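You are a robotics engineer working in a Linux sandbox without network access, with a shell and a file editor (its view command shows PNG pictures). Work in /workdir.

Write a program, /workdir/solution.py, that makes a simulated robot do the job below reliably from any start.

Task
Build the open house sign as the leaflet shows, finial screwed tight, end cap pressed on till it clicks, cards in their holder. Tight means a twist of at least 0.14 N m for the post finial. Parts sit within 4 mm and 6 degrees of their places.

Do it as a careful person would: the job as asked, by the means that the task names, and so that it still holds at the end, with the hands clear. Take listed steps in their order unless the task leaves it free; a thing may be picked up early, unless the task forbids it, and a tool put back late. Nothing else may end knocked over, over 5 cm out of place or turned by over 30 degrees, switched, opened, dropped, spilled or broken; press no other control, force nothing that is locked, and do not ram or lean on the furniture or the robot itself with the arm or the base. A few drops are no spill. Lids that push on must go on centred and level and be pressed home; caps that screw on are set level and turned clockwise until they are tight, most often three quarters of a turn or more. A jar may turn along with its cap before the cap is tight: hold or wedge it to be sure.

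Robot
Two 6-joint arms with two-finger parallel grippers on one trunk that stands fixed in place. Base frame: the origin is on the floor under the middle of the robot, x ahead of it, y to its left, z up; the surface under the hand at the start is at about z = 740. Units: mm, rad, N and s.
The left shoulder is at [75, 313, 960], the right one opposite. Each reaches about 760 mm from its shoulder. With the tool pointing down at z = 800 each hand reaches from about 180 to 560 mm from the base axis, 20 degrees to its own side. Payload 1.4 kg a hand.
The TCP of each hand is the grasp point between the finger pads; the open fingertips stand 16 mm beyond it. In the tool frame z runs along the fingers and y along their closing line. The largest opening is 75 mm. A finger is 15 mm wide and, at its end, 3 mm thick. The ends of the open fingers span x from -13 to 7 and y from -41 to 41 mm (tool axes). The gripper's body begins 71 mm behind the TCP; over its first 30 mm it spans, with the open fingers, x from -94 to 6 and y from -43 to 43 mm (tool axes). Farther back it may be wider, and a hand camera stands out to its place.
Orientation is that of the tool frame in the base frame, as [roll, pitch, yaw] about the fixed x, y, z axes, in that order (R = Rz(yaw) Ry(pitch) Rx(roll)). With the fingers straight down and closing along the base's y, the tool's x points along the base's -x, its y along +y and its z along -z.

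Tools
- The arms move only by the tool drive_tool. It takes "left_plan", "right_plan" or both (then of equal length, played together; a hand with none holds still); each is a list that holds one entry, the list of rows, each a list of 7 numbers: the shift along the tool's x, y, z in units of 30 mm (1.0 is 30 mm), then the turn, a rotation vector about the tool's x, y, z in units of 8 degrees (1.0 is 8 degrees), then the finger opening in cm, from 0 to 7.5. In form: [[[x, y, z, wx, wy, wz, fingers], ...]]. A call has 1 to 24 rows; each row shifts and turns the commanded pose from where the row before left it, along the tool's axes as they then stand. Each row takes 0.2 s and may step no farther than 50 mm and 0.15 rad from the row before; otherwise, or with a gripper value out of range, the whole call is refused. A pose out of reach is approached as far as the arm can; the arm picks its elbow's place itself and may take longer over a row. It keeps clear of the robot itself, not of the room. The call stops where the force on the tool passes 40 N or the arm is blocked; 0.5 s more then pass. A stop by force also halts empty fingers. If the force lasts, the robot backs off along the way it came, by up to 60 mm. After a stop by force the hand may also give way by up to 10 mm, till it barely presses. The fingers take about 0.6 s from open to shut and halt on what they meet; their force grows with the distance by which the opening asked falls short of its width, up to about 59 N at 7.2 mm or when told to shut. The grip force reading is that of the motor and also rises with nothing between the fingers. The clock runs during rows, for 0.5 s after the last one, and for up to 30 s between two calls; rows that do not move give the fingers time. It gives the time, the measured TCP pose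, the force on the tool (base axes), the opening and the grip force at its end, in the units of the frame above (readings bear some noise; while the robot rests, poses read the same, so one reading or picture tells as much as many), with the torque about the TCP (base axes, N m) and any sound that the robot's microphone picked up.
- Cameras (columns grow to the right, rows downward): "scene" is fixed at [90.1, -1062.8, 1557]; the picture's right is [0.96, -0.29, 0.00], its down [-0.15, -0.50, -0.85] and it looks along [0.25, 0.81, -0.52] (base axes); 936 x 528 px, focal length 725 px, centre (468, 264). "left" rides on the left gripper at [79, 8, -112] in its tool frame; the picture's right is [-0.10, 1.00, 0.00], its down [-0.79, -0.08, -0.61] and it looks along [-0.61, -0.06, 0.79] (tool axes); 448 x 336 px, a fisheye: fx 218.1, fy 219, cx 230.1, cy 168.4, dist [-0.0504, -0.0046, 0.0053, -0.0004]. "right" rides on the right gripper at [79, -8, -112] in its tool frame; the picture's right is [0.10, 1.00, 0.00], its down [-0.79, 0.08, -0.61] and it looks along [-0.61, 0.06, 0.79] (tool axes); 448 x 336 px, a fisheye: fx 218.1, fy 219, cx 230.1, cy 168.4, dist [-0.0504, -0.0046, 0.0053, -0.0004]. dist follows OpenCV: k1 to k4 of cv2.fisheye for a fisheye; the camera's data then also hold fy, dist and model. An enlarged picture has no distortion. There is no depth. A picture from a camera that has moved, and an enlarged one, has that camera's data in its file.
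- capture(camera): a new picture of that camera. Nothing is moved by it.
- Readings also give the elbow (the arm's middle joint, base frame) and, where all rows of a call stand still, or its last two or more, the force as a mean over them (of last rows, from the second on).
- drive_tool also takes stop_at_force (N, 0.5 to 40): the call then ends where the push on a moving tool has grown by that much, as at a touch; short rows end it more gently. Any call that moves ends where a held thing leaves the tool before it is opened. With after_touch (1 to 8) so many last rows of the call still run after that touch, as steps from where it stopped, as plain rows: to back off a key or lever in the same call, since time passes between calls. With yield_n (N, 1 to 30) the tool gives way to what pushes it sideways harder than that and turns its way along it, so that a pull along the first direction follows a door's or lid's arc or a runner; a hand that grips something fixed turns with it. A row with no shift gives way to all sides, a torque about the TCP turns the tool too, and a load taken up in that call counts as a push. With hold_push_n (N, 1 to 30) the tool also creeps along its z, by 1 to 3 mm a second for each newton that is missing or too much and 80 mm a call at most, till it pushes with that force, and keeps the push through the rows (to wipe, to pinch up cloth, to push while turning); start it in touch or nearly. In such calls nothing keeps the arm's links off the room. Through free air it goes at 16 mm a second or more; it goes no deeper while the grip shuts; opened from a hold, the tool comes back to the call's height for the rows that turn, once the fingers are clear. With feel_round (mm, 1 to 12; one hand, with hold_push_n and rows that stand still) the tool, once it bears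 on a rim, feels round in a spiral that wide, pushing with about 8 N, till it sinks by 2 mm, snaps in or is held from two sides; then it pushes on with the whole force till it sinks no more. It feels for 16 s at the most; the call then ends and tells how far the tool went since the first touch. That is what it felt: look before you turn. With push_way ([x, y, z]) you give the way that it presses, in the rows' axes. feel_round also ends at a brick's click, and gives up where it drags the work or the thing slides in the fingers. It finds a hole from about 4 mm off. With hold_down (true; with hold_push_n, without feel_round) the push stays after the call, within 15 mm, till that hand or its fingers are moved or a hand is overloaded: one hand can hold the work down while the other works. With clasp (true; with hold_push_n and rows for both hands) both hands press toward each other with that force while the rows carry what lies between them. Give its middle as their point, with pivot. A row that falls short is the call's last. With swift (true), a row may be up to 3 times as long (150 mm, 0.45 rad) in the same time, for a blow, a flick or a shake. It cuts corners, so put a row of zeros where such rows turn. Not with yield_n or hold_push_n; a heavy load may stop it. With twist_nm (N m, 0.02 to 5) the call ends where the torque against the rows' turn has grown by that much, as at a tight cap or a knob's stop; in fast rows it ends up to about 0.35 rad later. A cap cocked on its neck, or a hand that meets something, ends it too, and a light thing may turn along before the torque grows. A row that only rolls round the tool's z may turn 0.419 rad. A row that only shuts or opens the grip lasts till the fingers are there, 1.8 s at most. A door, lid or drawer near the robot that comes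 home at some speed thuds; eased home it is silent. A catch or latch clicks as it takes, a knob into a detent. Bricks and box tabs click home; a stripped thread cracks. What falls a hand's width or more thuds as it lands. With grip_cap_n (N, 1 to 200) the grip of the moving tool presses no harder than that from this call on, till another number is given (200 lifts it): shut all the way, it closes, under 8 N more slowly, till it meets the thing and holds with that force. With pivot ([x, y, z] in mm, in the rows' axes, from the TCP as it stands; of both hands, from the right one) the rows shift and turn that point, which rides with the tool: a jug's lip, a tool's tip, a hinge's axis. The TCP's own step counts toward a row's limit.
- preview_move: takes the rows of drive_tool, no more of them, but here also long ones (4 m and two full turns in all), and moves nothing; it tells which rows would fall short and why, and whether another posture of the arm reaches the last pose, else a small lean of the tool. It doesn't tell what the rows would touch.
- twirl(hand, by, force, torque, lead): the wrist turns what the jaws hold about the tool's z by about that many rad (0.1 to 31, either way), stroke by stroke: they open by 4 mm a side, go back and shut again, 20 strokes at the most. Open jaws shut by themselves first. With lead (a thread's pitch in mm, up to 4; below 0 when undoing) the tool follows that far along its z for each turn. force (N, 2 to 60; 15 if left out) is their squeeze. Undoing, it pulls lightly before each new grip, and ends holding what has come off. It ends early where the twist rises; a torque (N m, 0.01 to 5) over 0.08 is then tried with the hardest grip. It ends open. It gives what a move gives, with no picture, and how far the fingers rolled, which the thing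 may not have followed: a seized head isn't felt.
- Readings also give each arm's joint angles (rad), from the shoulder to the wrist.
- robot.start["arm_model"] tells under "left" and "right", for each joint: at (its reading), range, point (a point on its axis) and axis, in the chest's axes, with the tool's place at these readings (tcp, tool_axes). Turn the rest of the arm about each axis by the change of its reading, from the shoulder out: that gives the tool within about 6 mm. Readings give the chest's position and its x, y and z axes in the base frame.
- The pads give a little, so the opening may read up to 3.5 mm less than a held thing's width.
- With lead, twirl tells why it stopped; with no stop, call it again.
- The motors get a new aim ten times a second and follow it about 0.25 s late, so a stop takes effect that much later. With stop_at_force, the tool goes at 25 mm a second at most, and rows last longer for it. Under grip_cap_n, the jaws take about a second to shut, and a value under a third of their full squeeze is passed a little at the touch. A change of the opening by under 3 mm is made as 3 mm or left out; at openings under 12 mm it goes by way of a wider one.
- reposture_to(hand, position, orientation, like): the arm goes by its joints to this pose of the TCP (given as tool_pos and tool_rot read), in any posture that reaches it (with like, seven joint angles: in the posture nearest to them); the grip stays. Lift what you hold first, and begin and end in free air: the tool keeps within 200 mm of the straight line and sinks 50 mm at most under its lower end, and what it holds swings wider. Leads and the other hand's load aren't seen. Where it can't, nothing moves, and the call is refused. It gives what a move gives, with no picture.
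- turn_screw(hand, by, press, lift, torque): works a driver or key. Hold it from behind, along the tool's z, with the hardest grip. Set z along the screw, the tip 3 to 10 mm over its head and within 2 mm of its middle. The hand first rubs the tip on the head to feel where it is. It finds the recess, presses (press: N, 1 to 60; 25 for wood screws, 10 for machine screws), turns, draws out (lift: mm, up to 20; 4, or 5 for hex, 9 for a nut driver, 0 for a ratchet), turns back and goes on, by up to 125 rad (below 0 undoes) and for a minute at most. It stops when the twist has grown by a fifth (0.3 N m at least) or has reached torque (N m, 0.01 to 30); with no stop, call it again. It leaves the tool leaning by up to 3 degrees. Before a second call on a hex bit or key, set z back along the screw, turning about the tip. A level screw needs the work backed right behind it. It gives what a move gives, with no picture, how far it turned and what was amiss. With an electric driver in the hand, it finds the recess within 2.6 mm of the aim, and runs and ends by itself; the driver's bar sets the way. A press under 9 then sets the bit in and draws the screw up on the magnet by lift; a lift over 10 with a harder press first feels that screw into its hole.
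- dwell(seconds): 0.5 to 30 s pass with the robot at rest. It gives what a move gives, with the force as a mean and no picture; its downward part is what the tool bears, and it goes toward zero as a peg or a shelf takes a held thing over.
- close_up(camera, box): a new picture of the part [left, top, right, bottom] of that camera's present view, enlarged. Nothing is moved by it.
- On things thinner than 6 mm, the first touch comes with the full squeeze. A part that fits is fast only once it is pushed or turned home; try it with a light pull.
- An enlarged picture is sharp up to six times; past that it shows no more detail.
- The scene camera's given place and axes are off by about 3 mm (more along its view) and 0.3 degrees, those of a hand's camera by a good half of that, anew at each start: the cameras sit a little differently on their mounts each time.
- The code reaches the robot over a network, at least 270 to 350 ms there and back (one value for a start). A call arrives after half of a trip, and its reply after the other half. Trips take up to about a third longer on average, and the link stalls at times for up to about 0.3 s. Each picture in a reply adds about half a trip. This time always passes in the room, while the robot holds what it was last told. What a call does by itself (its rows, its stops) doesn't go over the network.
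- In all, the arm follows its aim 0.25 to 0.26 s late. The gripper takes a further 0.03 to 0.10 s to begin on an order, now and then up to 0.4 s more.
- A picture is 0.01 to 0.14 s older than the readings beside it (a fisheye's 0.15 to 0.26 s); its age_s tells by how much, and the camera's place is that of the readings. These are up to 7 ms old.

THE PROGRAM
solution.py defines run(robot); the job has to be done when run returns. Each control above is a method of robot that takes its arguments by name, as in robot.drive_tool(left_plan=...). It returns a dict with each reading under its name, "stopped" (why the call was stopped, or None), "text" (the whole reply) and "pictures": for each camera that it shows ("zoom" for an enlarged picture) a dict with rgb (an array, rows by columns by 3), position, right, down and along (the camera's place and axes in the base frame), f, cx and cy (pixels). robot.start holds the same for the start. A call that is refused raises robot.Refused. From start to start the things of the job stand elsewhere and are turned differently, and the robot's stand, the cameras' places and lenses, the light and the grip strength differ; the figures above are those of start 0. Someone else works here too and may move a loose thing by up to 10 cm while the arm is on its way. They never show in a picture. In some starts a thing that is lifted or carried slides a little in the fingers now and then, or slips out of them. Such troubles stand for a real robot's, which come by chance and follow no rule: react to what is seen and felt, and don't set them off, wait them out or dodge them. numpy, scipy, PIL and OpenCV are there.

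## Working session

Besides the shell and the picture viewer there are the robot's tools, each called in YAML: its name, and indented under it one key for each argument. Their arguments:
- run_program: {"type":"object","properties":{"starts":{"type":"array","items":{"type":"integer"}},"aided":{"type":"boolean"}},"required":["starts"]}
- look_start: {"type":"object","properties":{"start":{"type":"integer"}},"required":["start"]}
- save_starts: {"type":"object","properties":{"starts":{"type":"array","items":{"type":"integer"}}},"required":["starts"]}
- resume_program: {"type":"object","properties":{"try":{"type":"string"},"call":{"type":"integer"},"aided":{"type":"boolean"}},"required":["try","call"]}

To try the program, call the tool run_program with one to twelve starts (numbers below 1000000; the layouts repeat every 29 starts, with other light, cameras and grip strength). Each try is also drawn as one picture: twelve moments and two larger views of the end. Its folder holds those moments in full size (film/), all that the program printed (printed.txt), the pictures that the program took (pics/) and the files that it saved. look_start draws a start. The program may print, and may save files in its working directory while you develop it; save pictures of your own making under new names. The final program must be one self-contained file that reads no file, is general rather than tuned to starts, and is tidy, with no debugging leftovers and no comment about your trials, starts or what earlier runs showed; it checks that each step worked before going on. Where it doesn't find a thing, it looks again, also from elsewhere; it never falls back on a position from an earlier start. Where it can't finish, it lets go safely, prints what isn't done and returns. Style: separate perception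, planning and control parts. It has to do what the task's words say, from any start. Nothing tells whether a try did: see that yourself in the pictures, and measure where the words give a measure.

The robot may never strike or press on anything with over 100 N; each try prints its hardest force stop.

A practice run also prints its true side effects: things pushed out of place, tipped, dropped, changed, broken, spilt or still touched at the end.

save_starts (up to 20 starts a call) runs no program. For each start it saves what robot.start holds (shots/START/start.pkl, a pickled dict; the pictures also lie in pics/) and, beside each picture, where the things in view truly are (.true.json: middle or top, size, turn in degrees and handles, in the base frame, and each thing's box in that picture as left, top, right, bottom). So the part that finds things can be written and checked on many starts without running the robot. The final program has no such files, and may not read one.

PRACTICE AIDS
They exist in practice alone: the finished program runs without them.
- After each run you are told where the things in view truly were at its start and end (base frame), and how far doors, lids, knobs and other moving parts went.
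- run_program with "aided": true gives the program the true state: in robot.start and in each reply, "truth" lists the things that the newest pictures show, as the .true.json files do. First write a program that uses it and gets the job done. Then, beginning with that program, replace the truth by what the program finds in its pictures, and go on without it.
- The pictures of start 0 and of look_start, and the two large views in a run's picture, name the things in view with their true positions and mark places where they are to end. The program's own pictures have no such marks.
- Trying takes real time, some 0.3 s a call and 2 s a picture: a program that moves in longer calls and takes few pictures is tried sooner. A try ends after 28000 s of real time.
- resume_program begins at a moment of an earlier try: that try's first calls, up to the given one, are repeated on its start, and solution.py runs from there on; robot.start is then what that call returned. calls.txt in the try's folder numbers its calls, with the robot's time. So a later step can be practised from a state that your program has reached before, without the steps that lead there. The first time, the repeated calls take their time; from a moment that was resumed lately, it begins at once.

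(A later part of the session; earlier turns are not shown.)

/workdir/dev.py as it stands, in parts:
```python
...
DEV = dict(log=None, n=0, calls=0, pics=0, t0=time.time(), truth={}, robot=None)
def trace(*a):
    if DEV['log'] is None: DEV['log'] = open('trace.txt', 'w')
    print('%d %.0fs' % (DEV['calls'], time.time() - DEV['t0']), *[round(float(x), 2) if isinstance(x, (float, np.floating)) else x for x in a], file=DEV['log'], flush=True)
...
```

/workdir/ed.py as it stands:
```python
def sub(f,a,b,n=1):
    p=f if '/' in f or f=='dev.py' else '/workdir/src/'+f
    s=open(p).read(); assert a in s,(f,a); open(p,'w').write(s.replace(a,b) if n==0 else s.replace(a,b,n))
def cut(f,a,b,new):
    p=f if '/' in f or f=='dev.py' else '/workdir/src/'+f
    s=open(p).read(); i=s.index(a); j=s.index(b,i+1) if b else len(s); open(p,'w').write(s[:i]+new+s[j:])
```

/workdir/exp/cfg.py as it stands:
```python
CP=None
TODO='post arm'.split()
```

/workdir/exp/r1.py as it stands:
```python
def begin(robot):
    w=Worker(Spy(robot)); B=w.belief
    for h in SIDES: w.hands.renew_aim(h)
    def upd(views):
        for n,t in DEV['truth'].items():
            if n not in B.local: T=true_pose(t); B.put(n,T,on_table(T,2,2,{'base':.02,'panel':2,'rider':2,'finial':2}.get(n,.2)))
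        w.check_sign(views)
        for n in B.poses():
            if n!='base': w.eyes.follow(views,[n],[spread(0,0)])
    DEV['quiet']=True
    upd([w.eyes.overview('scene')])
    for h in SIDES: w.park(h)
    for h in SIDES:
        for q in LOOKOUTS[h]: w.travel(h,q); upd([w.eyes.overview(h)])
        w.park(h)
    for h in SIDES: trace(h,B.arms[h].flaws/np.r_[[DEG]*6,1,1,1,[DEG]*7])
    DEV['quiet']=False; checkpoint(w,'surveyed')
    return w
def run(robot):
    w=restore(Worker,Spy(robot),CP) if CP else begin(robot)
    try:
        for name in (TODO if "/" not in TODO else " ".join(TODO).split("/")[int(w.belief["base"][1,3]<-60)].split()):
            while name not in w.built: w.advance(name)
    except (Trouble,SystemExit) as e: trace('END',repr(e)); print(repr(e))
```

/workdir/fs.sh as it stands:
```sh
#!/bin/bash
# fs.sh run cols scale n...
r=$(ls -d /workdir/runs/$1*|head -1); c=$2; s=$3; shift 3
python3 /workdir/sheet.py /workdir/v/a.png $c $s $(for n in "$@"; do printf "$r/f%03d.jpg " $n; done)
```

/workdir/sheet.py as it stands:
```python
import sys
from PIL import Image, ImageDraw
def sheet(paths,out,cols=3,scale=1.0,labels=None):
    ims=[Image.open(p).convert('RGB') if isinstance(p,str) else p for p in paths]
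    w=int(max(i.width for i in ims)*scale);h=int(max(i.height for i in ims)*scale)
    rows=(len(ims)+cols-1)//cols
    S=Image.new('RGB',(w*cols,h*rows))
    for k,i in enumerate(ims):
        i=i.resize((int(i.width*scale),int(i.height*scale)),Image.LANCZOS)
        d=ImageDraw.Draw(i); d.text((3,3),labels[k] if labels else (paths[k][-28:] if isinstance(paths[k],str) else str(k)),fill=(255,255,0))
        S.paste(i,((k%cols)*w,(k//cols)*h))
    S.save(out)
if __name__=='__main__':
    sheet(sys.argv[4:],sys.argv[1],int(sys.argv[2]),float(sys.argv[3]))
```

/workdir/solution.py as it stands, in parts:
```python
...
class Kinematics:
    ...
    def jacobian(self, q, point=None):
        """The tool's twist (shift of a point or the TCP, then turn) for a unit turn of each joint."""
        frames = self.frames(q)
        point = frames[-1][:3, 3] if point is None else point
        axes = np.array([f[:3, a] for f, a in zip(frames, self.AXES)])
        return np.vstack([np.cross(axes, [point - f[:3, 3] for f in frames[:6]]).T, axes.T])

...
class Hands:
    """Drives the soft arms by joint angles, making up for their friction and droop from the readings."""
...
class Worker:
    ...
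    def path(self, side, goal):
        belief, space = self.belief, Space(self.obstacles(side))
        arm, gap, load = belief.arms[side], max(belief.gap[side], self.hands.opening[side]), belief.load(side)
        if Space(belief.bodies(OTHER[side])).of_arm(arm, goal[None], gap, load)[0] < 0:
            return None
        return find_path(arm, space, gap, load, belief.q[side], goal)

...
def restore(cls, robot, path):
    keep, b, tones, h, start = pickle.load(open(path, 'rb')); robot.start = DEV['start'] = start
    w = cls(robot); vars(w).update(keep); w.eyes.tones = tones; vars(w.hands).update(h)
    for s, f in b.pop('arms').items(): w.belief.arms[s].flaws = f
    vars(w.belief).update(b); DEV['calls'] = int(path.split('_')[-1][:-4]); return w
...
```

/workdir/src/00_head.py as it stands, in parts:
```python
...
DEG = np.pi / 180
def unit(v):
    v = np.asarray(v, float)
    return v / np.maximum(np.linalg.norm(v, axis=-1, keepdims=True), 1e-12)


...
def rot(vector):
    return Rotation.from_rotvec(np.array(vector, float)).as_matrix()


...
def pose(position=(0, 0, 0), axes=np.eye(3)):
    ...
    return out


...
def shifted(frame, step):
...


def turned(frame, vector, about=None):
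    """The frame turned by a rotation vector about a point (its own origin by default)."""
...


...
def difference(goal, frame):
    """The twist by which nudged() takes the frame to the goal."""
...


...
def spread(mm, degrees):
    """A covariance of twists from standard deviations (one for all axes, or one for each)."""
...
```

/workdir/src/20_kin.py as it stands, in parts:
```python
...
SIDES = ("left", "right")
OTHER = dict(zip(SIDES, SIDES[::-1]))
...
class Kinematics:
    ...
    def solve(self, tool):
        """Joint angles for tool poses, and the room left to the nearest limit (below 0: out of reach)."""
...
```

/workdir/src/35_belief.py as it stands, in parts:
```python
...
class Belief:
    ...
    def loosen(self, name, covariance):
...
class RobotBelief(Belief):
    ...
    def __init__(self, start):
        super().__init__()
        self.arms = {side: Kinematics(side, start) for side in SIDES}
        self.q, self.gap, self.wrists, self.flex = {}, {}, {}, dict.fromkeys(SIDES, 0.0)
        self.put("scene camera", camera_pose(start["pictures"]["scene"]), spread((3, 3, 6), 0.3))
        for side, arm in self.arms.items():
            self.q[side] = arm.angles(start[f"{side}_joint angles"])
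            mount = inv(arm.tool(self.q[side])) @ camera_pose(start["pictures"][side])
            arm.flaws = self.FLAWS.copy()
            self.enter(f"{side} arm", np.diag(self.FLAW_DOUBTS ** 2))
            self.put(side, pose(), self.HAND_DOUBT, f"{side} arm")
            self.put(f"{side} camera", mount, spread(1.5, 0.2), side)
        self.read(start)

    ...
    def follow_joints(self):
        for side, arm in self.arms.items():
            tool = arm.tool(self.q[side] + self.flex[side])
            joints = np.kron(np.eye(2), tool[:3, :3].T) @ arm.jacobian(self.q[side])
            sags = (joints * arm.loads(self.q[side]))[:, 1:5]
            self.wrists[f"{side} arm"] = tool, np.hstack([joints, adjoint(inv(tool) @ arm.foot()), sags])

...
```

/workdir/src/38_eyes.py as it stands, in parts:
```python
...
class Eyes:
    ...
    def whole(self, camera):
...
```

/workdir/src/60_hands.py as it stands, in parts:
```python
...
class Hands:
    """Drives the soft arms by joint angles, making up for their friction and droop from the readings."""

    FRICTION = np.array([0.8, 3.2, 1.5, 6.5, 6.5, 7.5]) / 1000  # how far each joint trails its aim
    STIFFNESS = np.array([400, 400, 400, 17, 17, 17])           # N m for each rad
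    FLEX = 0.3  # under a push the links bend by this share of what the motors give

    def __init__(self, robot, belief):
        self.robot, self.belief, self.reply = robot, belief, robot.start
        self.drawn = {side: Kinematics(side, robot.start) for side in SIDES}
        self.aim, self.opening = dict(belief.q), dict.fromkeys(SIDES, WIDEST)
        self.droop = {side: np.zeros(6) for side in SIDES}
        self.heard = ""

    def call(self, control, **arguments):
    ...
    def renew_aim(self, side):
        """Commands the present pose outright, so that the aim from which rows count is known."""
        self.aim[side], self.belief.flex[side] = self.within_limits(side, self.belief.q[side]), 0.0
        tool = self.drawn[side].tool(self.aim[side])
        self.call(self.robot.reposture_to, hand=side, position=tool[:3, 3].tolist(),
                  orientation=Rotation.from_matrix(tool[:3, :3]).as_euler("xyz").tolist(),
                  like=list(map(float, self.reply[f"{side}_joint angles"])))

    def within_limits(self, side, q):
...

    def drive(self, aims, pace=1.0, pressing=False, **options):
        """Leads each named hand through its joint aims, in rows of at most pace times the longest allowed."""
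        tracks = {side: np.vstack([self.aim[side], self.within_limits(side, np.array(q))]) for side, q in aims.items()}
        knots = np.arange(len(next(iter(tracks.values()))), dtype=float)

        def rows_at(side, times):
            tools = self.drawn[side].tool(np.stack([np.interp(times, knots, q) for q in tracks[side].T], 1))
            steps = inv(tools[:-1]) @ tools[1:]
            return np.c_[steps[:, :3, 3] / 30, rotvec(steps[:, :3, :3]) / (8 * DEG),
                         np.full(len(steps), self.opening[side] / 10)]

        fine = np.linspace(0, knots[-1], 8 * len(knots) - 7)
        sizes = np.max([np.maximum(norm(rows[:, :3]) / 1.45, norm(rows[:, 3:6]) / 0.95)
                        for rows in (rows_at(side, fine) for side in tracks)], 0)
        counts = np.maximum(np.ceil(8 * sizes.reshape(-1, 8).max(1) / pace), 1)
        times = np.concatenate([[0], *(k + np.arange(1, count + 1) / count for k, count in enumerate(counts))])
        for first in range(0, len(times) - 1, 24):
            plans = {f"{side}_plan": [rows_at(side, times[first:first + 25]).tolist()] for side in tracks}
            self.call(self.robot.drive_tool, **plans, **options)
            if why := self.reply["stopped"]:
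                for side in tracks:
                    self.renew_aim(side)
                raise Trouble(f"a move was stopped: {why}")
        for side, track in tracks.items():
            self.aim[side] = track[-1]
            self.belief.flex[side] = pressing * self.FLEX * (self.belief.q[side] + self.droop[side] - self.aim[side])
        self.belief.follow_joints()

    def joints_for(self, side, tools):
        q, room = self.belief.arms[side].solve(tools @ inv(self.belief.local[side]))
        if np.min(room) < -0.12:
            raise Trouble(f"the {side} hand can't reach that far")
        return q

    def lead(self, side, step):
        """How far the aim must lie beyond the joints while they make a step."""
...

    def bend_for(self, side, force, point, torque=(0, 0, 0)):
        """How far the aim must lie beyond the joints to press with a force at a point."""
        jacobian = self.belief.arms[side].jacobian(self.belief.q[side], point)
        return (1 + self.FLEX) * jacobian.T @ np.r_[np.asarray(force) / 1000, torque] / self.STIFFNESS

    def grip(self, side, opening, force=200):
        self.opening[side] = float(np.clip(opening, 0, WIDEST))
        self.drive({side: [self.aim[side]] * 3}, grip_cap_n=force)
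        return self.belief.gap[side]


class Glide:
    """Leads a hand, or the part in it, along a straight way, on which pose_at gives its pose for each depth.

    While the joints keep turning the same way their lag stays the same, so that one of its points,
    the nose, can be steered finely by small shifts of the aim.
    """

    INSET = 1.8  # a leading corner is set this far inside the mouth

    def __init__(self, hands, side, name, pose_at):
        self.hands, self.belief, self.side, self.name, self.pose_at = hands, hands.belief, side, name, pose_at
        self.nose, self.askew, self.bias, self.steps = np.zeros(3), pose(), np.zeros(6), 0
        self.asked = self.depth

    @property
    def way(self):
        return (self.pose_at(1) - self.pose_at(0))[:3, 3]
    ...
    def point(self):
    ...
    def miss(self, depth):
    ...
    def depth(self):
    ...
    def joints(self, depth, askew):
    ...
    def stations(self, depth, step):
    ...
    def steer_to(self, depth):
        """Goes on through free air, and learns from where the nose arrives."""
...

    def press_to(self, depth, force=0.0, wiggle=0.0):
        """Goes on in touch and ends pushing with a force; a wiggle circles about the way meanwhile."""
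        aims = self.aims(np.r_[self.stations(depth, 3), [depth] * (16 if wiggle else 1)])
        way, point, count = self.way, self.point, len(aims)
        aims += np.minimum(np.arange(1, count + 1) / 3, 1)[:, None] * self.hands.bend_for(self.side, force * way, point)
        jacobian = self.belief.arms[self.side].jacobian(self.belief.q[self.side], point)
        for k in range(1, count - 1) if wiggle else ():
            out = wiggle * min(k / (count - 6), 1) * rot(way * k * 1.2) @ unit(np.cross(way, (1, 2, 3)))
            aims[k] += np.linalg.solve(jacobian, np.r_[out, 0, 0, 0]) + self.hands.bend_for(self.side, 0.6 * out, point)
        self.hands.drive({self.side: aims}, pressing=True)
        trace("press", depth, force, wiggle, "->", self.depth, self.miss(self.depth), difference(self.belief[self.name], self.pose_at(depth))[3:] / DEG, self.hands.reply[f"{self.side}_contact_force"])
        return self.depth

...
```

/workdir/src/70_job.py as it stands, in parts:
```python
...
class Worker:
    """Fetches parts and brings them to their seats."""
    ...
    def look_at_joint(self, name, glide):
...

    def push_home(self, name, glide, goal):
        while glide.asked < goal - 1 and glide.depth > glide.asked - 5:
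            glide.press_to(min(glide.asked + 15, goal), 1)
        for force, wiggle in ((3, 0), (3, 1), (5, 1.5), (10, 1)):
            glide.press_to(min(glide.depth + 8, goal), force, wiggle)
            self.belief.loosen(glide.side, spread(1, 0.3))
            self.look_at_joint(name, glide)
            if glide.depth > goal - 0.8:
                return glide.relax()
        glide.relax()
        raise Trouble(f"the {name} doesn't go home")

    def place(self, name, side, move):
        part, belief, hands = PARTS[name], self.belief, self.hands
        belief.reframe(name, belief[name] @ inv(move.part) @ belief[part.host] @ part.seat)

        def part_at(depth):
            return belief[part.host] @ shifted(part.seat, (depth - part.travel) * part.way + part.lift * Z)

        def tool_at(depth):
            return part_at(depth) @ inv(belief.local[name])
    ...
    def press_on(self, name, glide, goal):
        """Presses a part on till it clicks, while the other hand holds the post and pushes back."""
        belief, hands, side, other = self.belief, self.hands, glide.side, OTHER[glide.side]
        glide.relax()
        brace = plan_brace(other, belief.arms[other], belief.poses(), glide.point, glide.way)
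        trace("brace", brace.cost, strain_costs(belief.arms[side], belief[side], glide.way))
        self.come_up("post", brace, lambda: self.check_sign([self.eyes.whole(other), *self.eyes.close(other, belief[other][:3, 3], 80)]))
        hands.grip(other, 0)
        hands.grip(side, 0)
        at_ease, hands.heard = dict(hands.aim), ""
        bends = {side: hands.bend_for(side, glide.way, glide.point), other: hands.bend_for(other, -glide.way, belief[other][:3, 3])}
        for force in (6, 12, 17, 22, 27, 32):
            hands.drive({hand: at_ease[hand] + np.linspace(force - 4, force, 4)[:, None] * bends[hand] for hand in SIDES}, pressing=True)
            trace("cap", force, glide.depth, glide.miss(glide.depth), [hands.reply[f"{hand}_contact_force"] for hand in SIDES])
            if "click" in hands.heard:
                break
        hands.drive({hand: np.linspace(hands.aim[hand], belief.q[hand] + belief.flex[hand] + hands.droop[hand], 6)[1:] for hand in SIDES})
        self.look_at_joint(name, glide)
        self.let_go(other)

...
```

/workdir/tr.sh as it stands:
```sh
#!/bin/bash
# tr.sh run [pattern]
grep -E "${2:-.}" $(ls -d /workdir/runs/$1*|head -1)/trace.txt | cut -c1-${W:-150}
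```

```bash
cd /workdir && for s in 1 2 4 5; do echo == $s; W=130 ./tr.sh 026_start$s 'TRIAL|END' | cut -d' ' -f4-; done; W=100 ./tr.sh 026_start4 'stage|TRIAL' | cut -d' ' -f3- | head -42
```

```text
== 1
post 0 [-14.01 -13.99   0.  ] [-1.58  0.57 -0.  ] -0.15 true -0.5 [470.0, -175.0, 768.0] -90.0
post 1 [-13.99  14.01  -0.  ] [ 0.19 -0.91  0.  ] 0.29 true -0.5 [470.0, -175.0, 768.0] -90.0
post 2 [-13.99  14.01  -0.  ] [ 0.72 -0.12  0.  ] -0.94 true -0.5 [470.0, -175.0, 768.0] -90.0
post 3 [14.01 13.99 -0.  ] [ 0.53 -0.94  0.  ] 0.99 true -0.5 [470.0, -175.0, 768.0] -90.0
post 0 [-14.01 -13.99   0.  ] [ 1.03  1.36 -0.  ] -0.25 true -0.5 [470.0, -175.0, 768.0] -90.0
post 1 [-13.99  14.01  -0.  ] [ 1.54 -2.03  0.  ] 0.04 true -0.5 [470.0, -175.0, 768.0] -90.0
post 2 [-14.01 -13.99   0.  ] [-0.37  1.99 -0.  ] -0.37 true -0.5 [470.0, -175.0, 768.0] -90.0
post 3 [ 13.99 -14.01   0.  ] [-2.57  0.55 -0.  ] 0.72 true 0.5 [470.0, -175.0, 768.0] -90.0
post 0 [-14.02 -13.98   0.  ] [ 0.39  1.95 -0.  ] 0.32 true 0.5 [470.0, -175.0, 768.0] -90.0
SystemExit()
== 2
post 0 [-14.01  13.99  -0.  ] [ 0.57 -0.36  0.  ] 13.11 true 11.5 [470.0, -125.0, 768.0] -90.0
post 1 [13.99 14.01  0.  ] [-1.32  0.71 -0.  ] 12.7 true 11.5 [470.0, -125.0, 768.0] -90.0
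post 2 [-13.99 -14.01  -0.  ] [ 0.98  0.39 -0.  ] 12.82 true 13.5 [470.0, -125.0, 768.0] -90.0
post 3 [-13.99 -14.01  -0.  ] [-0.52 -0.56 -0.  ] -0.9 true -0.5 [470.0, -125.0, 768.0] -90.0
post 0 [ 13.98 -14.02  -0.  ] [-0.47  0.5   0.  ] 12.25 true 12.5 [470.0, -125.0, 768.0] -90.0
Trouble("the post doesn't go home")
== 4
post 0 [14. 14.  0.] [-0.11  0.6   0.  ] -1.8 true -0.5 [470.0, -75.0, 768.0] -90.0
post 1 [-14. -14.  -0.] [-0.58 -0.32 -0.  ] 9.34 true 10.5 [470.0, -75.0, 768.0] -90.0
post 2 [14.01 13.99  0.  ] [-2.08 -1.11 -0.  ] 13.09 true 13.5 [470.0, -75.0, 768.0] -90.0
post 3 [14.01 13.99  0.  ] [-1.28  0.1   0.  ] 12.52 true 11.5 [470.0, -75.0, 768.0] -90.0
post 0 [-13.99  14.01   0.  ] [-0.08  0.41  0.  ] -0.63 true -0.5 [470.0, -75.0, 768.0] -90.0
post 1 [ 13.99 -14.01  -0.  ] [ 0.56 -0.7  -0.  ] 0.08 true 0.5 [470.0, -75.0, 768.0] -90.0
post 2 [-14.01 -13.99  -0.  ] [ 0.22 -0.74 -0.  ] -2.01 true 0.5 [470.0, -75.0, 768.0] -90.0
post 3 [-13.99  14.01   0.  ] [-0.13 -0.16 -0.  ] 8.95 true 9.5 [470.0, -75.0, 768.0] -90.0
arm 0 [  7.99  -0.01 -11.01] [-2.05  0.   -1.36] 10.14 true 10.0 [470.0, -75.0, 768.0] -90.0
arm 1 [  7.99  -0.01 -11.01] [-0.64  0.    0.75] 10.59 true 10.0 [470.0, -75.0, 768.0] -90.0
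arm 2 [  8.04   0.11 -10.97] [-1.02  0.   -1.2 ] 10.47 true 10.0 [470.0, -75.0, 768.0] -90.0
arm 3 [  8.04   0.11 -10.97] [-3.61  0.   -3.  ] 7.99 true 6.0 [470.0, -75.0, 768.0] -90.0
arm 0 [ -7.98  -0.04 -11.01] [-1.07 -0.01  0.31] 2.61 true 2.0 [470.0, -75.0, 768.0] -90.0
arm 1 [ -7.98  -0.04 -11.01] [0.26 0.   1.74] 2.24 true 2.0 [470.0, -75.0, 768.0] -90.0
arm 2 [ -8.    -0.06 -11.  ] [0.37 0.   3.46] 12.47 true 12.0 [470.0, -75.0, 768.0] -90.0
arm 3 [ -8.    -0.06 -11.  ] [0.79 0.01 0.48] 8.54 true 8.0 [470.0, -75.0, 768.0] -90.0
arm 0 [ 7.98  0.07 11.01] [-1.08 -0.01  0.58] 14.75 true 15.0 [470.0, -75.0, 768.0] -90.0
arm 1 [ 7.98  0.07 11.01] [3.39 0.03 2.15] 7.35 true 8.0 [470.0, -75.0, 768.0] -90.0
arm 2 [ 7.97  0.06 11.02] [-2.74 -0.02 -4.03] 14.19 true 15.0 [470.0, -75.0, 768.0] -90.0
arm 3 [ 7.97  0.06 11.02] [-0.18  0.    1.4 ] 10.93 true 11.0 [470.0, -75.0, 768.0] -90.0
== 5
post 0 [-13.99  14.01   0.  ] [0.18 0.24 0.  ] -2.61 true -0.5 [520.0, -75.0, 768.0] -90.0
post 1 [ 13.99 -14.01  -0.  ] [-3.78  0.09  0.  ] -3.26 true -0.5 [520.0, -75.0, 768.0] -90.0
post 2 [-14.01 -13.99  -0.  ] [1.93 1.45 0.  ] 12.93 true 14.5 [520.0, -75.0, 768.0] -90.0
post 3 [-14.01 -13.99  -0.  ] [-0.24  0.02  0.  ] 4.76 true 5.5 [520.0, -75.0, 768.0] -90.0
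post 0 [-13.99  14.01   0.  ] [ 0.93  0.09 -0.  ] -1.68 true -0.5 [520.0, -75.0, 768.0] -90.0
post 1 [ 13.99 -14.01  -0.  ] [-4.95  1.02  0.  ] 10.16 true 10.5 [520.0, -75.0, 768.0] -90.0
arm 0 [  8.    -0.11 -11.  ] [ 0.87 -0.01  1.03] 12.15 true 11.0 [520.0, -75.0, 768.0] -90.0
arm 1 [  8.    -0.11 -11.  ] [-1.69  0.02 -1.42] 9.95 true 8.0 [520.0, -75.0, 768.0] -90.0
arm 2 [  8.    -0.02 -11.  ] [-3.    0.06 -3.4 ] 13.62 true 11.0 [520.0, -75.0, 768.0] -90.0
arm 3 [  8.    -0.02 -11.  ] [-1.49  0.02 -0.17] 9.6 true 6.0 [520.0, -75.0, 768.0] -90.0
arm 0 [ -7.99   0.05 -11.01] [-0.09  0.    1.62] 6.63 true 3.0 [520.0, -75.0, 768.0] -90.0
arm 1 [ -7.99   0.05 -11.01] [ 0.05 -0.   -1.12] 4.36 true 2.0 [520.0, -75.0, 768.0] -90.0
arm 2 [ -8.     0.03 -11.  ] [0.16 0.   3.42] 5.97 true 4.0 [520.0, -75.0, 768.0] -90.0
arm 3 [ -8.     0.03 -11.  ] [-0.22  0.   -0.39] 5.4 true 3.0 [520.0, -75.0, 768.0] -90.0
Trouble("the right hand can't reach that far")
  stage 1.06 [-0.56  0.05  0.  ]
  stage -1.89 [ 2.68 -0.86 -0.  ]
  stage -0.25 [ 6.15  1.3  -0.  ]
  stage -2.35 [7.2 4.2 0. ]
TRIAL post 0 [14. 14.  0.] [-0.11  0.6   0.  ] -1.8 true -0.5 [470.0, -75.0, 768.0] -90.0
  stage 3.62 [-1.91 -0.19  0.  ]
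  stage 1.75 [1.75 0.72 0.  ]
  stage -0.12 [0.32 0.95 0.  ]
  stage 10.16 [-1.13  0.14  0.  ]
TRIAL post 1 [-14. -14.  -0.] [-0.58 -0.32 -0.  ] 9.34 true 10.5 [470.0, -75.0, 768.0] -90.0
  stage 0.46 [-2.75  0.1   0.  ]
  stage 4.01 [-5.   -1.25  0.  ]
  stage 11.0 [-2.65 -3.08 -0.  ]
  stage 13.09 [-0.92 -1.56 -0.  ]
TRIAL post 2 [14.01 13.99  0.  ] [-2.08 -1.11 -0.  ] 13.09 true 13.5 [470.0, -75.0, 768.0] -
  stage 0.96 [-2.49 -0.69  0.  ]
  stage 2.53 [-3.25 -0.52  0.  ]
  stage 8.6 [-4.43 -0.87  0.  ]
  stage 12.52 [-3.39 -0.88  0.  ]
TRIAL post 3 [14.01 13.99  0.  ] [-1.28  0.1   0.  ] 12.52 true 11.5 [470.0, -75.0, 768.0] -
TRIAL post 0 [-13.99  14.01   0.  ] [-0.08  0.41  0.  ] -0.63 true -0.5 [470.0, -75.0, 768.
TRIAL post 1 [ 13.99 -14.01  -0.  ] [ 0.56 -0.7  -0.  ] 0.08 true 0.5 [470.0, -75.0, 768.0]
TRIAL post 2 [-14.01 -13.99  -0.  ] [ 0.22 -0.74 -0.  ] -2.01 true 0.5 [470.0, -75.0, 768.0
TRIAL post 3 [-13.99  14.01   0.  ] [-0.13 -0.16 -0.  ] 8.95 true 9.5 [470.0, -75.0, 768.0]
  stage 3.01 [-2.38  0.    1.38]
  stage 3.07 [-0.42  0.    1.5 ]
  stage 5.02 [-1.27  0.    0.67]
  stage 10.14 [-2.54  0.   -0.87]
TRIAL arm 0 [  7.99  -0.01 -11.01] [-2.05  0.   -1.36] 10.14 true 10.0 [470.0, -75.0, 768.0
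  stage 2.67 [-2.65  0.   -0.7 ]
  stage 3.24 [-0.25  0.    0.34]
  stage 6.35 [-0.58  0.   -0.34]
  stage 10.59 [-1.74  0.   -0.74]
TRIAL arm 1 [  7.99  -0.01 -11.01] [-0.64  0.    0.75] 10.59 true 10.0 [470.0, -75.0, 768.0
  stage 4.18 [-1.37 -0.01  1.14]
  stage 4.55 [-0.92 -0.02  2.53]
  stage 8.15 [-1.7  -0.01 -0.07]
  stage 10.64 [-1.12  0.01 -1.61]
TRIAL arm 2 [  8.04   0.11 -10.97] [-1.02  0.   -1.2 ] 10.47 true 10.0 [470.0, -75.0, 768.0
  stage 3.38 [-1.68  0.   -1.32]
  stage 4.01 [ 0.76 -0.01  1.57]
  stage 4.16 [-1.35 -0.01 -0.03]
```

```bash
cd /workdir && W=110 ./tr.sh 026_start1 'stage|TRIAL|steer|seen|MOVE|held' | cut -d' ' -f3- | sed -n 1,46p; echo; W=140 ./tr.sh 026_start2 | tail -22 | cut -d' ' -f3-; ./fs.sh 026_start1 1 0.8 12
```

```text
MOVE post take left 5.32
steer -30.0 [ 0.89  0.44 -0.86] [0.26 0.01 0.23]
steer -16 [ 0.05 -0.15 -0.01] [0.13 0.09 0.07]
steer -6 [-0.48  0.88  0.54] [0.05 0.16 0.07]
steer 0 [ 0.29 -0.42  0.56] [ 0.09  0.12 -0.01]
held [-0.65  0.41  0.17 -0.16 -0.04  0.24]
MOVE post place left 0.01
steer -9 [-3.53 -3.66 -4.36] [-0.52  1.03 -0.19]
seen -1.84 [-4.6  -0.92  0.  ] [ 3.28 -1.88 -0.16]
steer -6 [-5.46  2.62 -3.1 ] [ 0.53  0.91 -0.01]
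steer -4 [-3.02  1.57 -1.21] [0.34 0.47 0.05]
steer -2 [-1.58  0.57  1.47] [0.21 0.28 0.04]
  stage 0.12 [-3.7   0.04  0.  ]
  stage 1.06 [-6.66 -1.12  0.  ]
  stage 1.02 [-6.41 -0.11  0.  ]
  stage -0.15 [-11.89  -7.35   0.  ]
TRIAL post 0 [-14.01 -13.99   0.  ] [-1.58  0.57 -0.  ] -0.15 true -0.5 [470.0, -175.0, 768.0] -90.0
steer -9 [ 4.06  5.13 -4.56] [ 1.34 -0.24  0.53]
steer -6 [ 2.73  0.88 -1.79] [ 0.47 -0.32  0.09]
steer -4 [ 2.23  0.68 -0.14] [ 0.34 -0.26  0.21]
steer -2 [ 0.19 -0.91 -0.21] [ 0.25 -0.3   0.02]
  stage 0.63 [-0.86 -0.68  0.  ]
  stage 0.84 [ 5.74 -1.27  0.  ]
  stage -0.5 [-8.88  0.14  0.  ]
  stage 0.29 [-13.31  -5.08   0.  ]
TRIAL post 1 [-13.99  14.01  -0.  ] [ 0.19 -0.91  0.  ] 0.29 true -0.5 [470.0, -175.0, 768.0] -90.0
steer -9 [-1.26  1.51 -2.06] [ 0.58 -0.03  0.03]
seen -6.48 [-3.95  5.54 -0.  ] [-0.41 -2.81  0.05]
steer -6 [ 0.67  0.17 -1.82] [ 0.46 -0.12  0.31]
steer -4 [ 1.47 -0.77  1.06] [ 0.25 -0.28  0.24]
steer -2 [ 0.72 -0.12  0.51] [ 0.29 -0.25  0.24]
  stage 3.13 [-2.01  0.32 -0.  ]
  stage 1.14 [ 5.64 -2.58  0.  ]
  stage -1.63 [-8.64  1.23 -0.  ]
  stage -0.64 [-11.78  -4.23   0.  ]
TRIAL post 2 [-13.99  14.01  -0.  ] [ 0.72 -0.12  0.  ] -0.94 true -0.5 [470.0, -175.0, 768.0] -90.0
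steer -9 [2.12 0.35 5.54] [ 0.38 -0.85  0.13]
steer -6 [ 0.22 -1.78  3.49] [-0.12 -0.37  0.2 ]
steer -4 [ 0.66 -1.2   2.96] [-0.24 -0.43  0.23]
steer -2 [ 0.53 -0.94  2.08] [-0.31 -0.39  0.21]
  stage 1.07 [-1.21  0.6  -0.  ]
  stage 0.57 [ 3.99 -2.03  0.  ]
  stage 0.11 [ 2.31 -4.47  0.  ]
  stage -0.81 [ 3.88 -5.88  0.  ]
TRIAL post 3 [14.01 13.99 -0.  ] [ 0.53 -0.94  0.  ] 0.99 true -0.5 [470.0, -175.0, 768.0] -90.0
steer -9 [-1.71 -7.35  0.06] [-1.34  0.14 -0.42]

steer -4 [-1.47  0.47  1.73] [ 0.03  0.21 -0.02]
steer -2 [-0.47  0.5   0.09] [-0.03  0.39 -0.01]
edge [14 14  0] -> 12.25 [0.04 0.86 0.  ]
TRIAL post 0 [ 13.98 -14.02  -0.  ] [-0.47  0.5   0.  ] 12.25 true 12.5 [470.0, -125.0, 768.0] -90.0
press 25 1 0.0 -> 10.19 [-0.03  6.    0.  ] [ 1.78 -0.76  1.78] [-1.3, -1.7, 10.4]
press 18.19 3 0 -> 15.67 [0.61 2.55 0.  ] [ 0.79 -0.52  1.06] [-1.4, 0.9, 1.7]
fit#13 base exp 165 found 0.63 moved 0.1mm 0.0deg
fit#14 post exp 289 found 0.54 moved 0.7mm 1.3deg
seen 17.17 [ 0.25  0.05 -0.  ] [-0.66 -0.27  1.  ]
press 25.17 3 1 -> 22.44 [0.92 1.15 0.  ] [ 0.8  -0.48  0.58] [-3.0, 0.1, 2.6]
fit#15 base exp 168 found 0.63 moved 0.4mm 0.0deg
fit#16 post exp 281 found 0.53 moved 0.1mm 0.4deg
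seen 22.77 [0.24 1.56 0.  ] [ 0.45 -0.4   0.48]
press 30.77 5 1.5 -> 32.26 [ 1.81  2.05 -0.  ] [ 0.48 -0.49  0.8 ] [-0.6, 4.3, 1.4]
fit#17 base exp 211 found 0.66 moved 2.1mm 0.5deg
fit#18 post exp 268 found 0.52 moved 0.3mm 1.9deg
seen 32.68 [ 0.28 -1.52 -0.  ] [-1.23 -0.2   0.73]
press 40.68 10 1 -> 41.52 [ 1.78  2.59 -0.  ] [ 0.27 -0.8   0.59] [2.4, 3.3, 8.7]
fit#19 base exp 229 found 0.65 moved 2.1mm 0.5deg
fit#20 post exp 243 found 0.48 moved 0.7mm 0.5deg
seen 42.83 [0.22 0.89 0.  ] [-0.34 -0.22  0.43]
END Trouble("the post doesn't go home")
```

View /workdir/v/a.png

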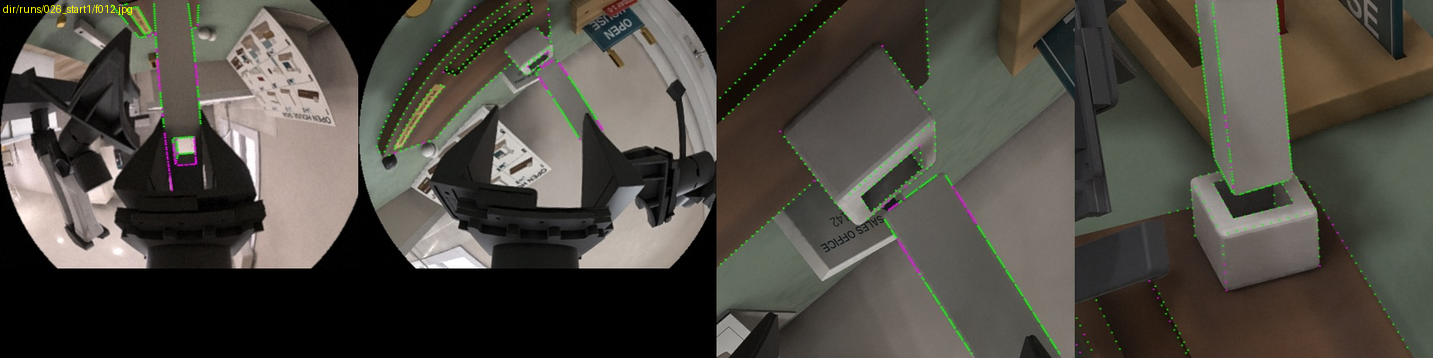

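```bash
cd /workdir && cat exp/io_.py; ls runs/026_start1/*.pkl; ./tr.sh 026_start1 checkpoint; cat > exp/t6.py <<'EOF'
import sys,pickle,types; sys.path.insert(0,'/workdir')
from solution import *
def load(p):
    r=types.SimpleNamespace(); return restore(Worker,r,'/workdir/runs/'+p+'.pkl')
if __name__=='__main__':
    w=load(sys.argv[1]); B=w.belief; side=B.parent['post']; print(side,B.q[side]); print(B[side]); p=B['post'][:3,3]; print(p)
    J=B.arms[side].jacobian(B.q[side],p)[:3]; print(J); C=J/Hands.STIFFNESS@J.T/1000*1.3; print(C,np.linalg.eigh(C))
EOF
python3 exp/t6.py 026_start1/cp_36; sed -n 50,66p runs/026_start1/calls.txt | cut -c1-200
```

```text
import pickle,sys,glob
import numpy as np
np.set_printoptions(precision=2,suppress=True,linewidth=200)
def load(g,*names):
    for n in names:
        for f in sorted(glob.glob('/workdir/src/'+n+'*.py')): exec(compile(open(f).read(),f,'exec'),g)
def stations(run):
    log=pickle.load(open(f'/workdir/runs/{run}/log.pkl','rb'))
    start=log[0][2]; last=start; out=[]; truth={}; prev=start
    for name,k,r in log:
        for t in r.get('truth',[]): truth[t['name']]=t
        if 'left_tool_pos' in r:
            if name=='drive_tool': prev=last
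            last=r
        if name=='capture': out.append(dict(cam=k['camera'],read=last,prev=prev,full=r['pictures'][k['camera']],zooms=[]))
        if name=='close_up': out[-1]['zooms'].append((k.get('what'),r['pictures']['zoom']))
    return start,truth,out
runs/026_start1/cp_19.pkl
runs/026_start1/cp_33.pkl
runs/026_start1/cp_36.pkl
19 28s checkpoint surveyed
33 44s checkpoint post take
36 60s checkpoint post lined up
left [-0.56  0.73 -0.38  0.43 -0.81  0.67]
[[ -0.01   1.     0.   494.86]
 [  0.51   0.01  -0.86 -79.19]
 [ -0.86  -0.    -0.51 950.78]
 [  0.     0.     0.     1.  ]]
[495.52 -86.44 806.69]
[[ 387.8  -124.82 -294.14 -272.4   190.61  164.55]
 [ 420.89   83.45  184.22  167.56  168.02    0.43]
 [   8.34 -543.73 -368.02 -117.27  -80.31    0.38]]
[[11.34 -0.72  1.86]
 [-0.72  5.01 -2.89]
 [ 1.86 -2.89  2.95]] EighResult(eigenvalues=array([ 0.79,  6.51, 12.01]), eigenvectors=array([[-0.11,  0.31, -0.94],
       [ 0.55,  0.81,  0.2 ],
       [ 0.83, -0.5 , -0.26]]))
50 92.0 s capture
51 93.5 s drive_tool
52 95.3 s drive_tool
53 96.7 s drive_tool
54 98.0 s drive_tool
55 99.2 s drive_tool
56 100.5 s drive_tool
57 102.0 s drive_tool
58 104.3 s drive_tool
59 106.6 s drive_tool
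60 108.4 s drive_tool
61 109.4 s drive_tool
62 109.8 s capture
63 111.1 s drive_tool
64 113.2 s drive_tool
65 114.5 s drive_tool
66 114.8 s capture
```

```bash
cd /workdir && cat > /tmp/e.py <<'EOF'
from ed import *
H='60_hands.py'; J='70_job.py'
sub(H,"    FLEX = 0.3  # under a push the links bend by this share of what the motors give\n","")
sub(H,"self.aim[side], self.belief.flex[side] = self.within_limits(side, self.belief.q[side]), 0.0","self.aim[side] = self.within_limits(side, self.belief.q[side])")
sub(H,"pace=1.0, pressing=False, **options","pace=1.0, **options")
cut(H,"        for side, track in tracks.items():\n            self.aim","\n    def joints_for","        self.aim.update({side: track[-1] for side, track in tracks.items()})\n")
cut(H,"    def bend_for","    def grip",'''    def bends(self, side, point):
        """How far the aims must lie beyond the joints for each newton (along x, y and z) pressed with at a point."""
        return (self.belief.arms[side].jacobian(self.belief.q[side], point)[:3] / self.STIFFNESS).T / 1000

''')
sub('35_belief.py',"self.q, self.gap, self.wrists, self.flex = {}, {}, {}, dict.fromkeys(SIDES, 0.0)","self.q, self.gap, self.wrists = {}, {}, {}")
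sub('35_belief.py',"self.q[side] + self.flex[side]","self.q[side]")
sub(H,'''    INSET = 1.8  # a leading corner is set this far inside the mouth
''','''    INSET = 3.5  # a leading corner is set up to this far inside the mouth
    CATCH = 2.0  # and about this deep
''')
cut(H,"    def press_to",None,'''    def sideways(self, out, mm, newtons):
        """A change of the aims that makes a nose slide over a face, by a distance and against a drag."""
        jacobian = self.belief.arms[self.side].jacobian(self.belief.q[self.side], self.point)
        give, sink = self.compliance @ out, self.compliance @ self.way
        return np.linalg.solve(jacobian, np.r_[mm * out + newtons * (give - sink * (give @ self.way) / (sink @ self.way)), 0, 0, 0])

    def push(self, newtons):
        return self.hands.bends(self.side, self.point) @ self.way * newtons

    @property
    def compliance(self):
        jacobian = self.belief.arms[self.side].jacobian(self.belief.q[self.side], self.point)
        return jacobian[:3] @ self.hands.bends(self.side, self.point)

    def press_to(self, depth, force=0.0, wiggle=0.0):
        """Goes on in touch and ends pushing with a force; a wiggle circles about the way meanwhile."""
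        aims = self.aims(np.r_[self.stations(depth, 3), [depth] * (12 if wiggle else 1)])
        count, out = len(aims), unit(np.cross(self.way, (1, 2, 3)))
        aims += np.minimum(np.arange(1, count + 1) / 3, 1)[:, None] * self.push(force)
        for k in range(1, count - 1) if wiggle else ():
            aims[k] += wiggle * min(k / (count - 6), 1) * self.sideways(rot(self.way * k * 1.2) @ out, 1, 0.3)
        self.hands.drive({self.side: aims})
        trace("press", depth, force, wiggle, "->", self.depth, self.miss(self.depth), difference(self.belief[self.name], self.pose_at(depth))[3:] / DEG, self.hands.reply[f"{self.side}_contact_force"])
        return self.depth

    def corners(self, reach):
        """The corners of a nose, first those in which a shove also bears it down."""
        bearing = np.linalg.solve(self.compliance, self.way) @ self.pose_at(0)[:3, :3]
        return sorted(np.unique(corners(np.negative(reach), reach), axis=0), key=lambda corner: -np.sign(corner) @ bearing)

    def inset(self, corner):
        return np.clip(corner, -self.INSET, self.INSET)

    def leaning(self, corner):
        """The part's own motion by which a corner of its nose leads and points into the mouth."""
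        slopes = np.clip(self.CATCH / np.maximum(np.abs(2 * corner - self.inset(corner)), 1), 2 * DEG, 14 * DEG)
        tilt = np.cross(np.sign(corner) * slopes, self.way @ self.pose_at(0)[:3, :3])
        return shifted(turned(pose(), tilt, self.nose + corner), -self.inset(corner))

    def edge_in(self, corner, depth, push=1.0, mm=3, shove=0.6):
        """Sets the leading corner in, slides it into the mouth's corner, rights the part there and goes on to a depth."""
        home, touch = shifted(self.askew, self.inset(corner)), self.CATCH + 0.5
        push, shove = self.push(push), self.sideways(self.pose_at(0)[:3, :3] @ np.sign(corner), mm, shove)
        stages = ((touch - 1, self.askew, 0, 0, 3), (touch, self.askew, 0, push, 2), (touch, home, shove, push, 7),
                  (touch + 2, pose(), shove, push, 7), (depth, pose(), 0, 2 * push, 4))
        aims, last = [self.hands.aim[self.side]], self.joints(self.asked, self.askew)
        for self.asked, self.askew, aside, ahead, rows in stages:
            q = self.joints(self.asked, self.askew) + aside
            aims += list(np.linspace(aims[-1], q + self.hands.lead(self.side, 3 * (q - last)) + ahead, rows + 1)[1:])
            last = q
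            if DEV.get("split"):
                self.hands.drive({self.side: aims[1:]})
                aims = aims[-1:]
                trace("  stage", self.depth, self.miss(self.depth))
        self.hands.drive({self.side: aims})
        trace("edge", corner, "->", self.depth, self.miss(self.depth))

    def relax(self):
        self.asked = self.depth
        self.hands.drive({self.side: [self.belief.q[self.side] + self.hands.droop[self.side]] * 2}, pace=0.5)


''')
sub(J,"bends = {side: hands.bend_for(side, glide.way, glide.point), other: hands.bend_for(other, -glide.way, belief[other][:3, 3])}","bends = {side: glide.push(1), other: -hands.bends(other, belief[other][:3, 3]) @ glide.way}")
sub(J,", pressing=True","")
sub(J," + belief.flex[hand]","")
cut(J,"    def push_home","    def place",'''    def push_home(self, name, glide, goal):
        """True if the part goes as deep as the goal; it is pushed harder, and wiggled, only where it sticks."""
        efforts = [(1.5, 0), (3, 1), (4, 2), (7, 1.5), (10, 2)]
        while efforts:
            start = glide.depth
            glide.press_to(min(start + 12, goal + 1), *efforts[0])
            if glide.depth < start + 7 or glide.depth > goal - 1:
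                self.belief.loosen(glide.side, spread(1, 0.3))
                self.look_at_joint(name, glide)
                if glide.depth > goal - 1.2:
                    break
                efforts = efforts[glide.depth < start + 5:]
        glide.relax()
        return bool(efforts)

''')
EOF
PYTHONPATH=/workdir python3 /tmp/e.py
cat > exp/r4.py <<'EOF'
def enter(self,name,glide,mouth):
    S=[(2,1,3,.6),(3,1,3,.6),(2,1.5,4,1)]
    n=6
    for k in range(n+4):
        DEV['split']=k<2
        c=glide.corners((14,14,0) if name=='post' else (0,8,11))[k%2]
        glide.CATCH,*more=S[k%3]; glide.askew=glide.leaning(c)
        glide.steer_to(-12); glide.steer_to(-9)
        self.look_at_joint(name,glide)
        glide.steer_to(-6); glide.steer_to(-4); glide.steer_to(-2); off=glide.miss(glide.depth)
        glide.edge_in(c,10,*more)
        self.eyes.whole(OTHER[glide.side]); T=DEV['truth']
        d=901.5-T['post']['centre'][2] if name=='post' else T['arm']['centre'][1]-(T['base']['centre'][1]+85)+140
        trace('TRIAL',name,k%3,glide.pose_at(0)[:3,:3]@c,off,glide.depth,'true',d)
        if k>=n-1 and d>6: return
        glide.relax(); self.hands.drive({glide.side:glide.aims(glide.stations(-14,3))})
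    raise SystemExit
Worker.enter=enter
EOF
./go.sh - post arm; ./mk.sh exp/cfg.py exp/r1.py exp/r4.py
```

```text
(no output)
```

run_program:
  starts: [1,4,5]
  aided: true

```text
start 1: the program crashed; ended at 201 s after 129 calls; force stops 0; side effects: sign post is still touched; picture: runs/027_start1/film.png
truly, at the start (base frame, mm): sign post middle [395.0, 77.0, 754.0], turned -85.0 degrees; sign arm middle [326.0, -295.0, 754.0], turned -92.0 degrees; brass locking peg middle [332.0, -122.0, 760.0], turned 149.0 degrees; hanging sign panel middle [607.0, 99.0, 806.0], turned -83.0 degrees; rider strip middle [562.0, 120.0, 764.0], turned -83.0 degrees; card holder middle [390.0, -526.0, 754.0], turned 82.0 degrees; sales card pack middle [607.0, -115.0, 765.0], turned 46.0 degrees; arm end cap middle [449.0, -359.0, 749.0], turned 95.0 degrees; post finial middle [558.0, -358.0, 755.0], turned 155.0 degrees; sign base middle [470.0, -175.0, 768.0], turned -90.0 degrees; sign parts rack middle [565.0, 94.0, 749.0], turned -83.0 degrees
truly, at the end (base frame, mm): sign post middle [494.0, -91.0, 859.0], turned 90.0 degrees; sign arm middle [326.0, -295.0, 754.0], turned -92.0 degrees; brass locking peg middle [332.0, -122.0, 760.0], turned 149.0 degrees; hanging sign panel middle [607.0, 99.0, 806.0], turned -83.0 degrees; rider strip middle [562.0, 120.0, 764.0], turned -83.0 degrees; card holder middle [390.0, -526.0, 754.0], turned 82.0 degrees; sales card pack middle [607.0, -115.0, 765.0], turned 46.0 degrees; arm end cap middle [449.0, -359.0, 749.0], turned 95.0 degrees; post finial middle [558.0, -358.0, 755.0], turned 155.0 degrees; sign base middle [470.0, -175.0, 768.0], turned -90.0 degrees; sign parts rack middle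 [565.0, 94.0, 749.0], turned -83.0 degrees
truly, parts that move: back door lever turns from 0 (shut) to 40 (open) degrees: -0 at the start, -0 to -0 on the way, -0 at the end
Traceback (most recent call last):
  File "solution.py", line 2162, in run
    while name not in w.built: w.advance(name)
                               ~~~~~~~~~^^^^^^
  File "solution.py", line 2080, in advance
    {"place": self.place, "hand over": self.hand_over, "set down": self.set_down}[move.kind](name, side, move)
    ~~~~~~~~~~~~~~~~~~~~~~~~~~~~~~~~~~~~~~~~~~~~~~~~~~~~~~~~~~~~~~~~~~~~~~~~~~~~~~~~~~~~~~~~^^^^^^^^^^^^^^^^^^
  File "solution.py", line 2002, in place
    {"cap": self.press_on, "finial": self.screw_on}.get(name, self.push_home)(name, glide, goal)
    ~~~~~~~~~~~~~~~~~~~~~~~~~~~~~~~~~~~~~~~~~~~~~~~~~~~~~~~~~~~~~~~~~~~~~~~~~^^^^^^^^^^^^^^^^^^^
  File "solution.py", line 1975, in push_home
    efforts = efforts[glide.depth < start + 5:]
              ~~~~~~~^^^^^^^^^^^^^^^^^^^^^^^^^^
TypeError: slice indices must be integers or None or have an __index__ method

start 4: the program crashed; ended at 211 s after 135 calls; force stops 0; side effects: sign post is still touched; picture: runs/027_start4/film.png
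truly, at the start (base frame, mm): sign post middle [293.0, 71.0, 754.0], turned -59.0 degrees; sign arm middle [339.0, -243.0, 754.0], turned -96.0 degrees; brass locking peg middle [634.0, -91.0, 760.0], turned -130.0 degrees; hanging sign panel middle [542.0, 219.0, 806.0], turned -82.0 degrees; rider strip middle [497.0, 238.0, 764.0], turned -82.0 degrees; card holder middle [269.0, -182.0, 754.0], turned -110.0 degrees; sales card pack middle [640.0, 17.0, 765.0], turned 137.0 degrees; arm end cap middle [401.0, -251.0, 749.0], turned 6.0 degrees; post finial middle [248.0, -82.0, 755.0], turned 154.0 degrees; sign base middle [470.0, -75.0, 768.0], turned -90.0 degrees; sign parts rack middle [501.0, 213.0, 749.0], turned -82.0 degrees
truly, at the end (base frame, mm): sign post middle [499.0, 2.0, 882.0], turned -92.0 degrees; brass locking peg middle [634.0, -91.0, 760.0], turned -130.0 degrees; hanging sign panel middle [542.0, 219.0, 806.0], turned -82.0 degrees; rider strip middle [497.0, 238.0, 764.0], turned -82.0 degrees; card holder middle [269.0, -182.0, 754.0], turned -110.0 degrees; sales card pack middle [640.0, 17.0, 765.0], turned 137.0 degrees; post finial middle [248.0, -82.0, 755.0], turned 154.0 degrees; sign base middle [469.0, -81.0, 768.0], turned -93.0 degrees; sign parts rack middle [501.0, 213.0, 749.0], turned -82.0 degrees; sign leaflet middle [722.0, -349.0, 873.0], turned -96.0 degrees
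Traceback (most recent call last):
  File "solution.py", line 2162, in run
    while name not in w.built: w.advance(name)
                               ~~~~~~~~~^^^^^^
  File "solution.py", line 2080, in advance
    {"place": self.place, "hand over": self.hand_over, "set down": self.set_down}[move.kind](name, side, move)
    ~~~~~~~~~~~~~~~~~~~~~~~~~~~~~~~~~~~~~~~~~~~~~~~~~~~~~~~~~~~~~~~~~~~~~~~~~~~~~~~~~~~~~~~~^^^^^^^^^^^^^^^^^^
  File "solution.py", line 2002, in place
    {"cap": self.press_on, "finial": self.screw_on}.get(name, self.push_home)(name, glide, goal)
    ~~~~~~~~~~~~~~~~~~~~~~~~~~~~~~~~~~~~~~~~~~~~~~~~~~~~~~~~~~~~~~~~~~~~~~~~~^^^^^^^^^^^^^^^^^^^
  File "solution.py", line 1975, in push_home
    efforts = efforts[glide.depth < start + 5:]
              ~~~~~~~^^^^^^^^^^^^^^^^^^^^^^^^^^
TypeError: slice indices must be integers or None or have an __index__ method

start 5: the program ran to its end; ended at 161 s after 100 calls; force stops 0; side effects: sign post is still touched; picture: runs/027_start5/film.png
truly, at the start (base frame, mm): sign post middle [327.0, 95.0, 754.0], turned -82.0 degrees; sign arm middle [386.0, -201.0, 754.0], turned -93.0 degrees; brass locking peg middle [321.0, 241.0, 760.0], turned -56.0 degrees; hanging sign panel middle [547.0, 242.0, 806.0], turned -87.0 degrees; rider strip middle [503.0, 265.0, 764.0], turned -87.0 degrees; card holder middle [567.0, -302.0, 754.0], turned 23.0 degrees; sales card pack middle [661.0, 243.0, 765.0], turned 174.0 degrees; arm end cap middle [450.0, -274.0, 749.0], turned -93.0 degrees; post finial middle [301.0, -283.0, 755.0], turned -136.0 degrees; sign parts rack middle [505.0, 239.0, 749.0], turned -87.0 degrees; sign base middle [520.0, -75.0, 768.0], turned -90.0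 degrees
truly, at the end (base frame, mm): sign post middle [546.0, 11.0, 916.0], turned 90.0 degrees; sign arm middle [386.0, -201.0, 754.0], turned -93.0 degrees; brass locking peg middle [321.0, 241.0, 760.0], turned -56.0 degrees; hanging sign panel middle [547.0, 242.0, 806.0], turned -87.0 degrees; rider strip middle [503.0, 265.0, 764.0], turned -87.0 degrees; card holder middle [567.0, -302.0, 754.0], turned 23.0 degrees; sales card pack middle [661.0, 243.0, 765.0], turned 174.0 degrees; arm end cap middle [450.0, -274.0, 749.0], turned -93.0 degrees; post finial middle [301.0, -283.0, 755.0], turned -136.0 degrees; sign base middle [520.0, -75.0, 768.0], turned -90.0 degrees; sign parts rack middle [505.0, 239.0, 749.0], turned -87.0 degrees; sign leaflet middle [750.0, -330.0, 873.0], turned -88.0 degrees
Trouble("the left hand can't reach that far")
```

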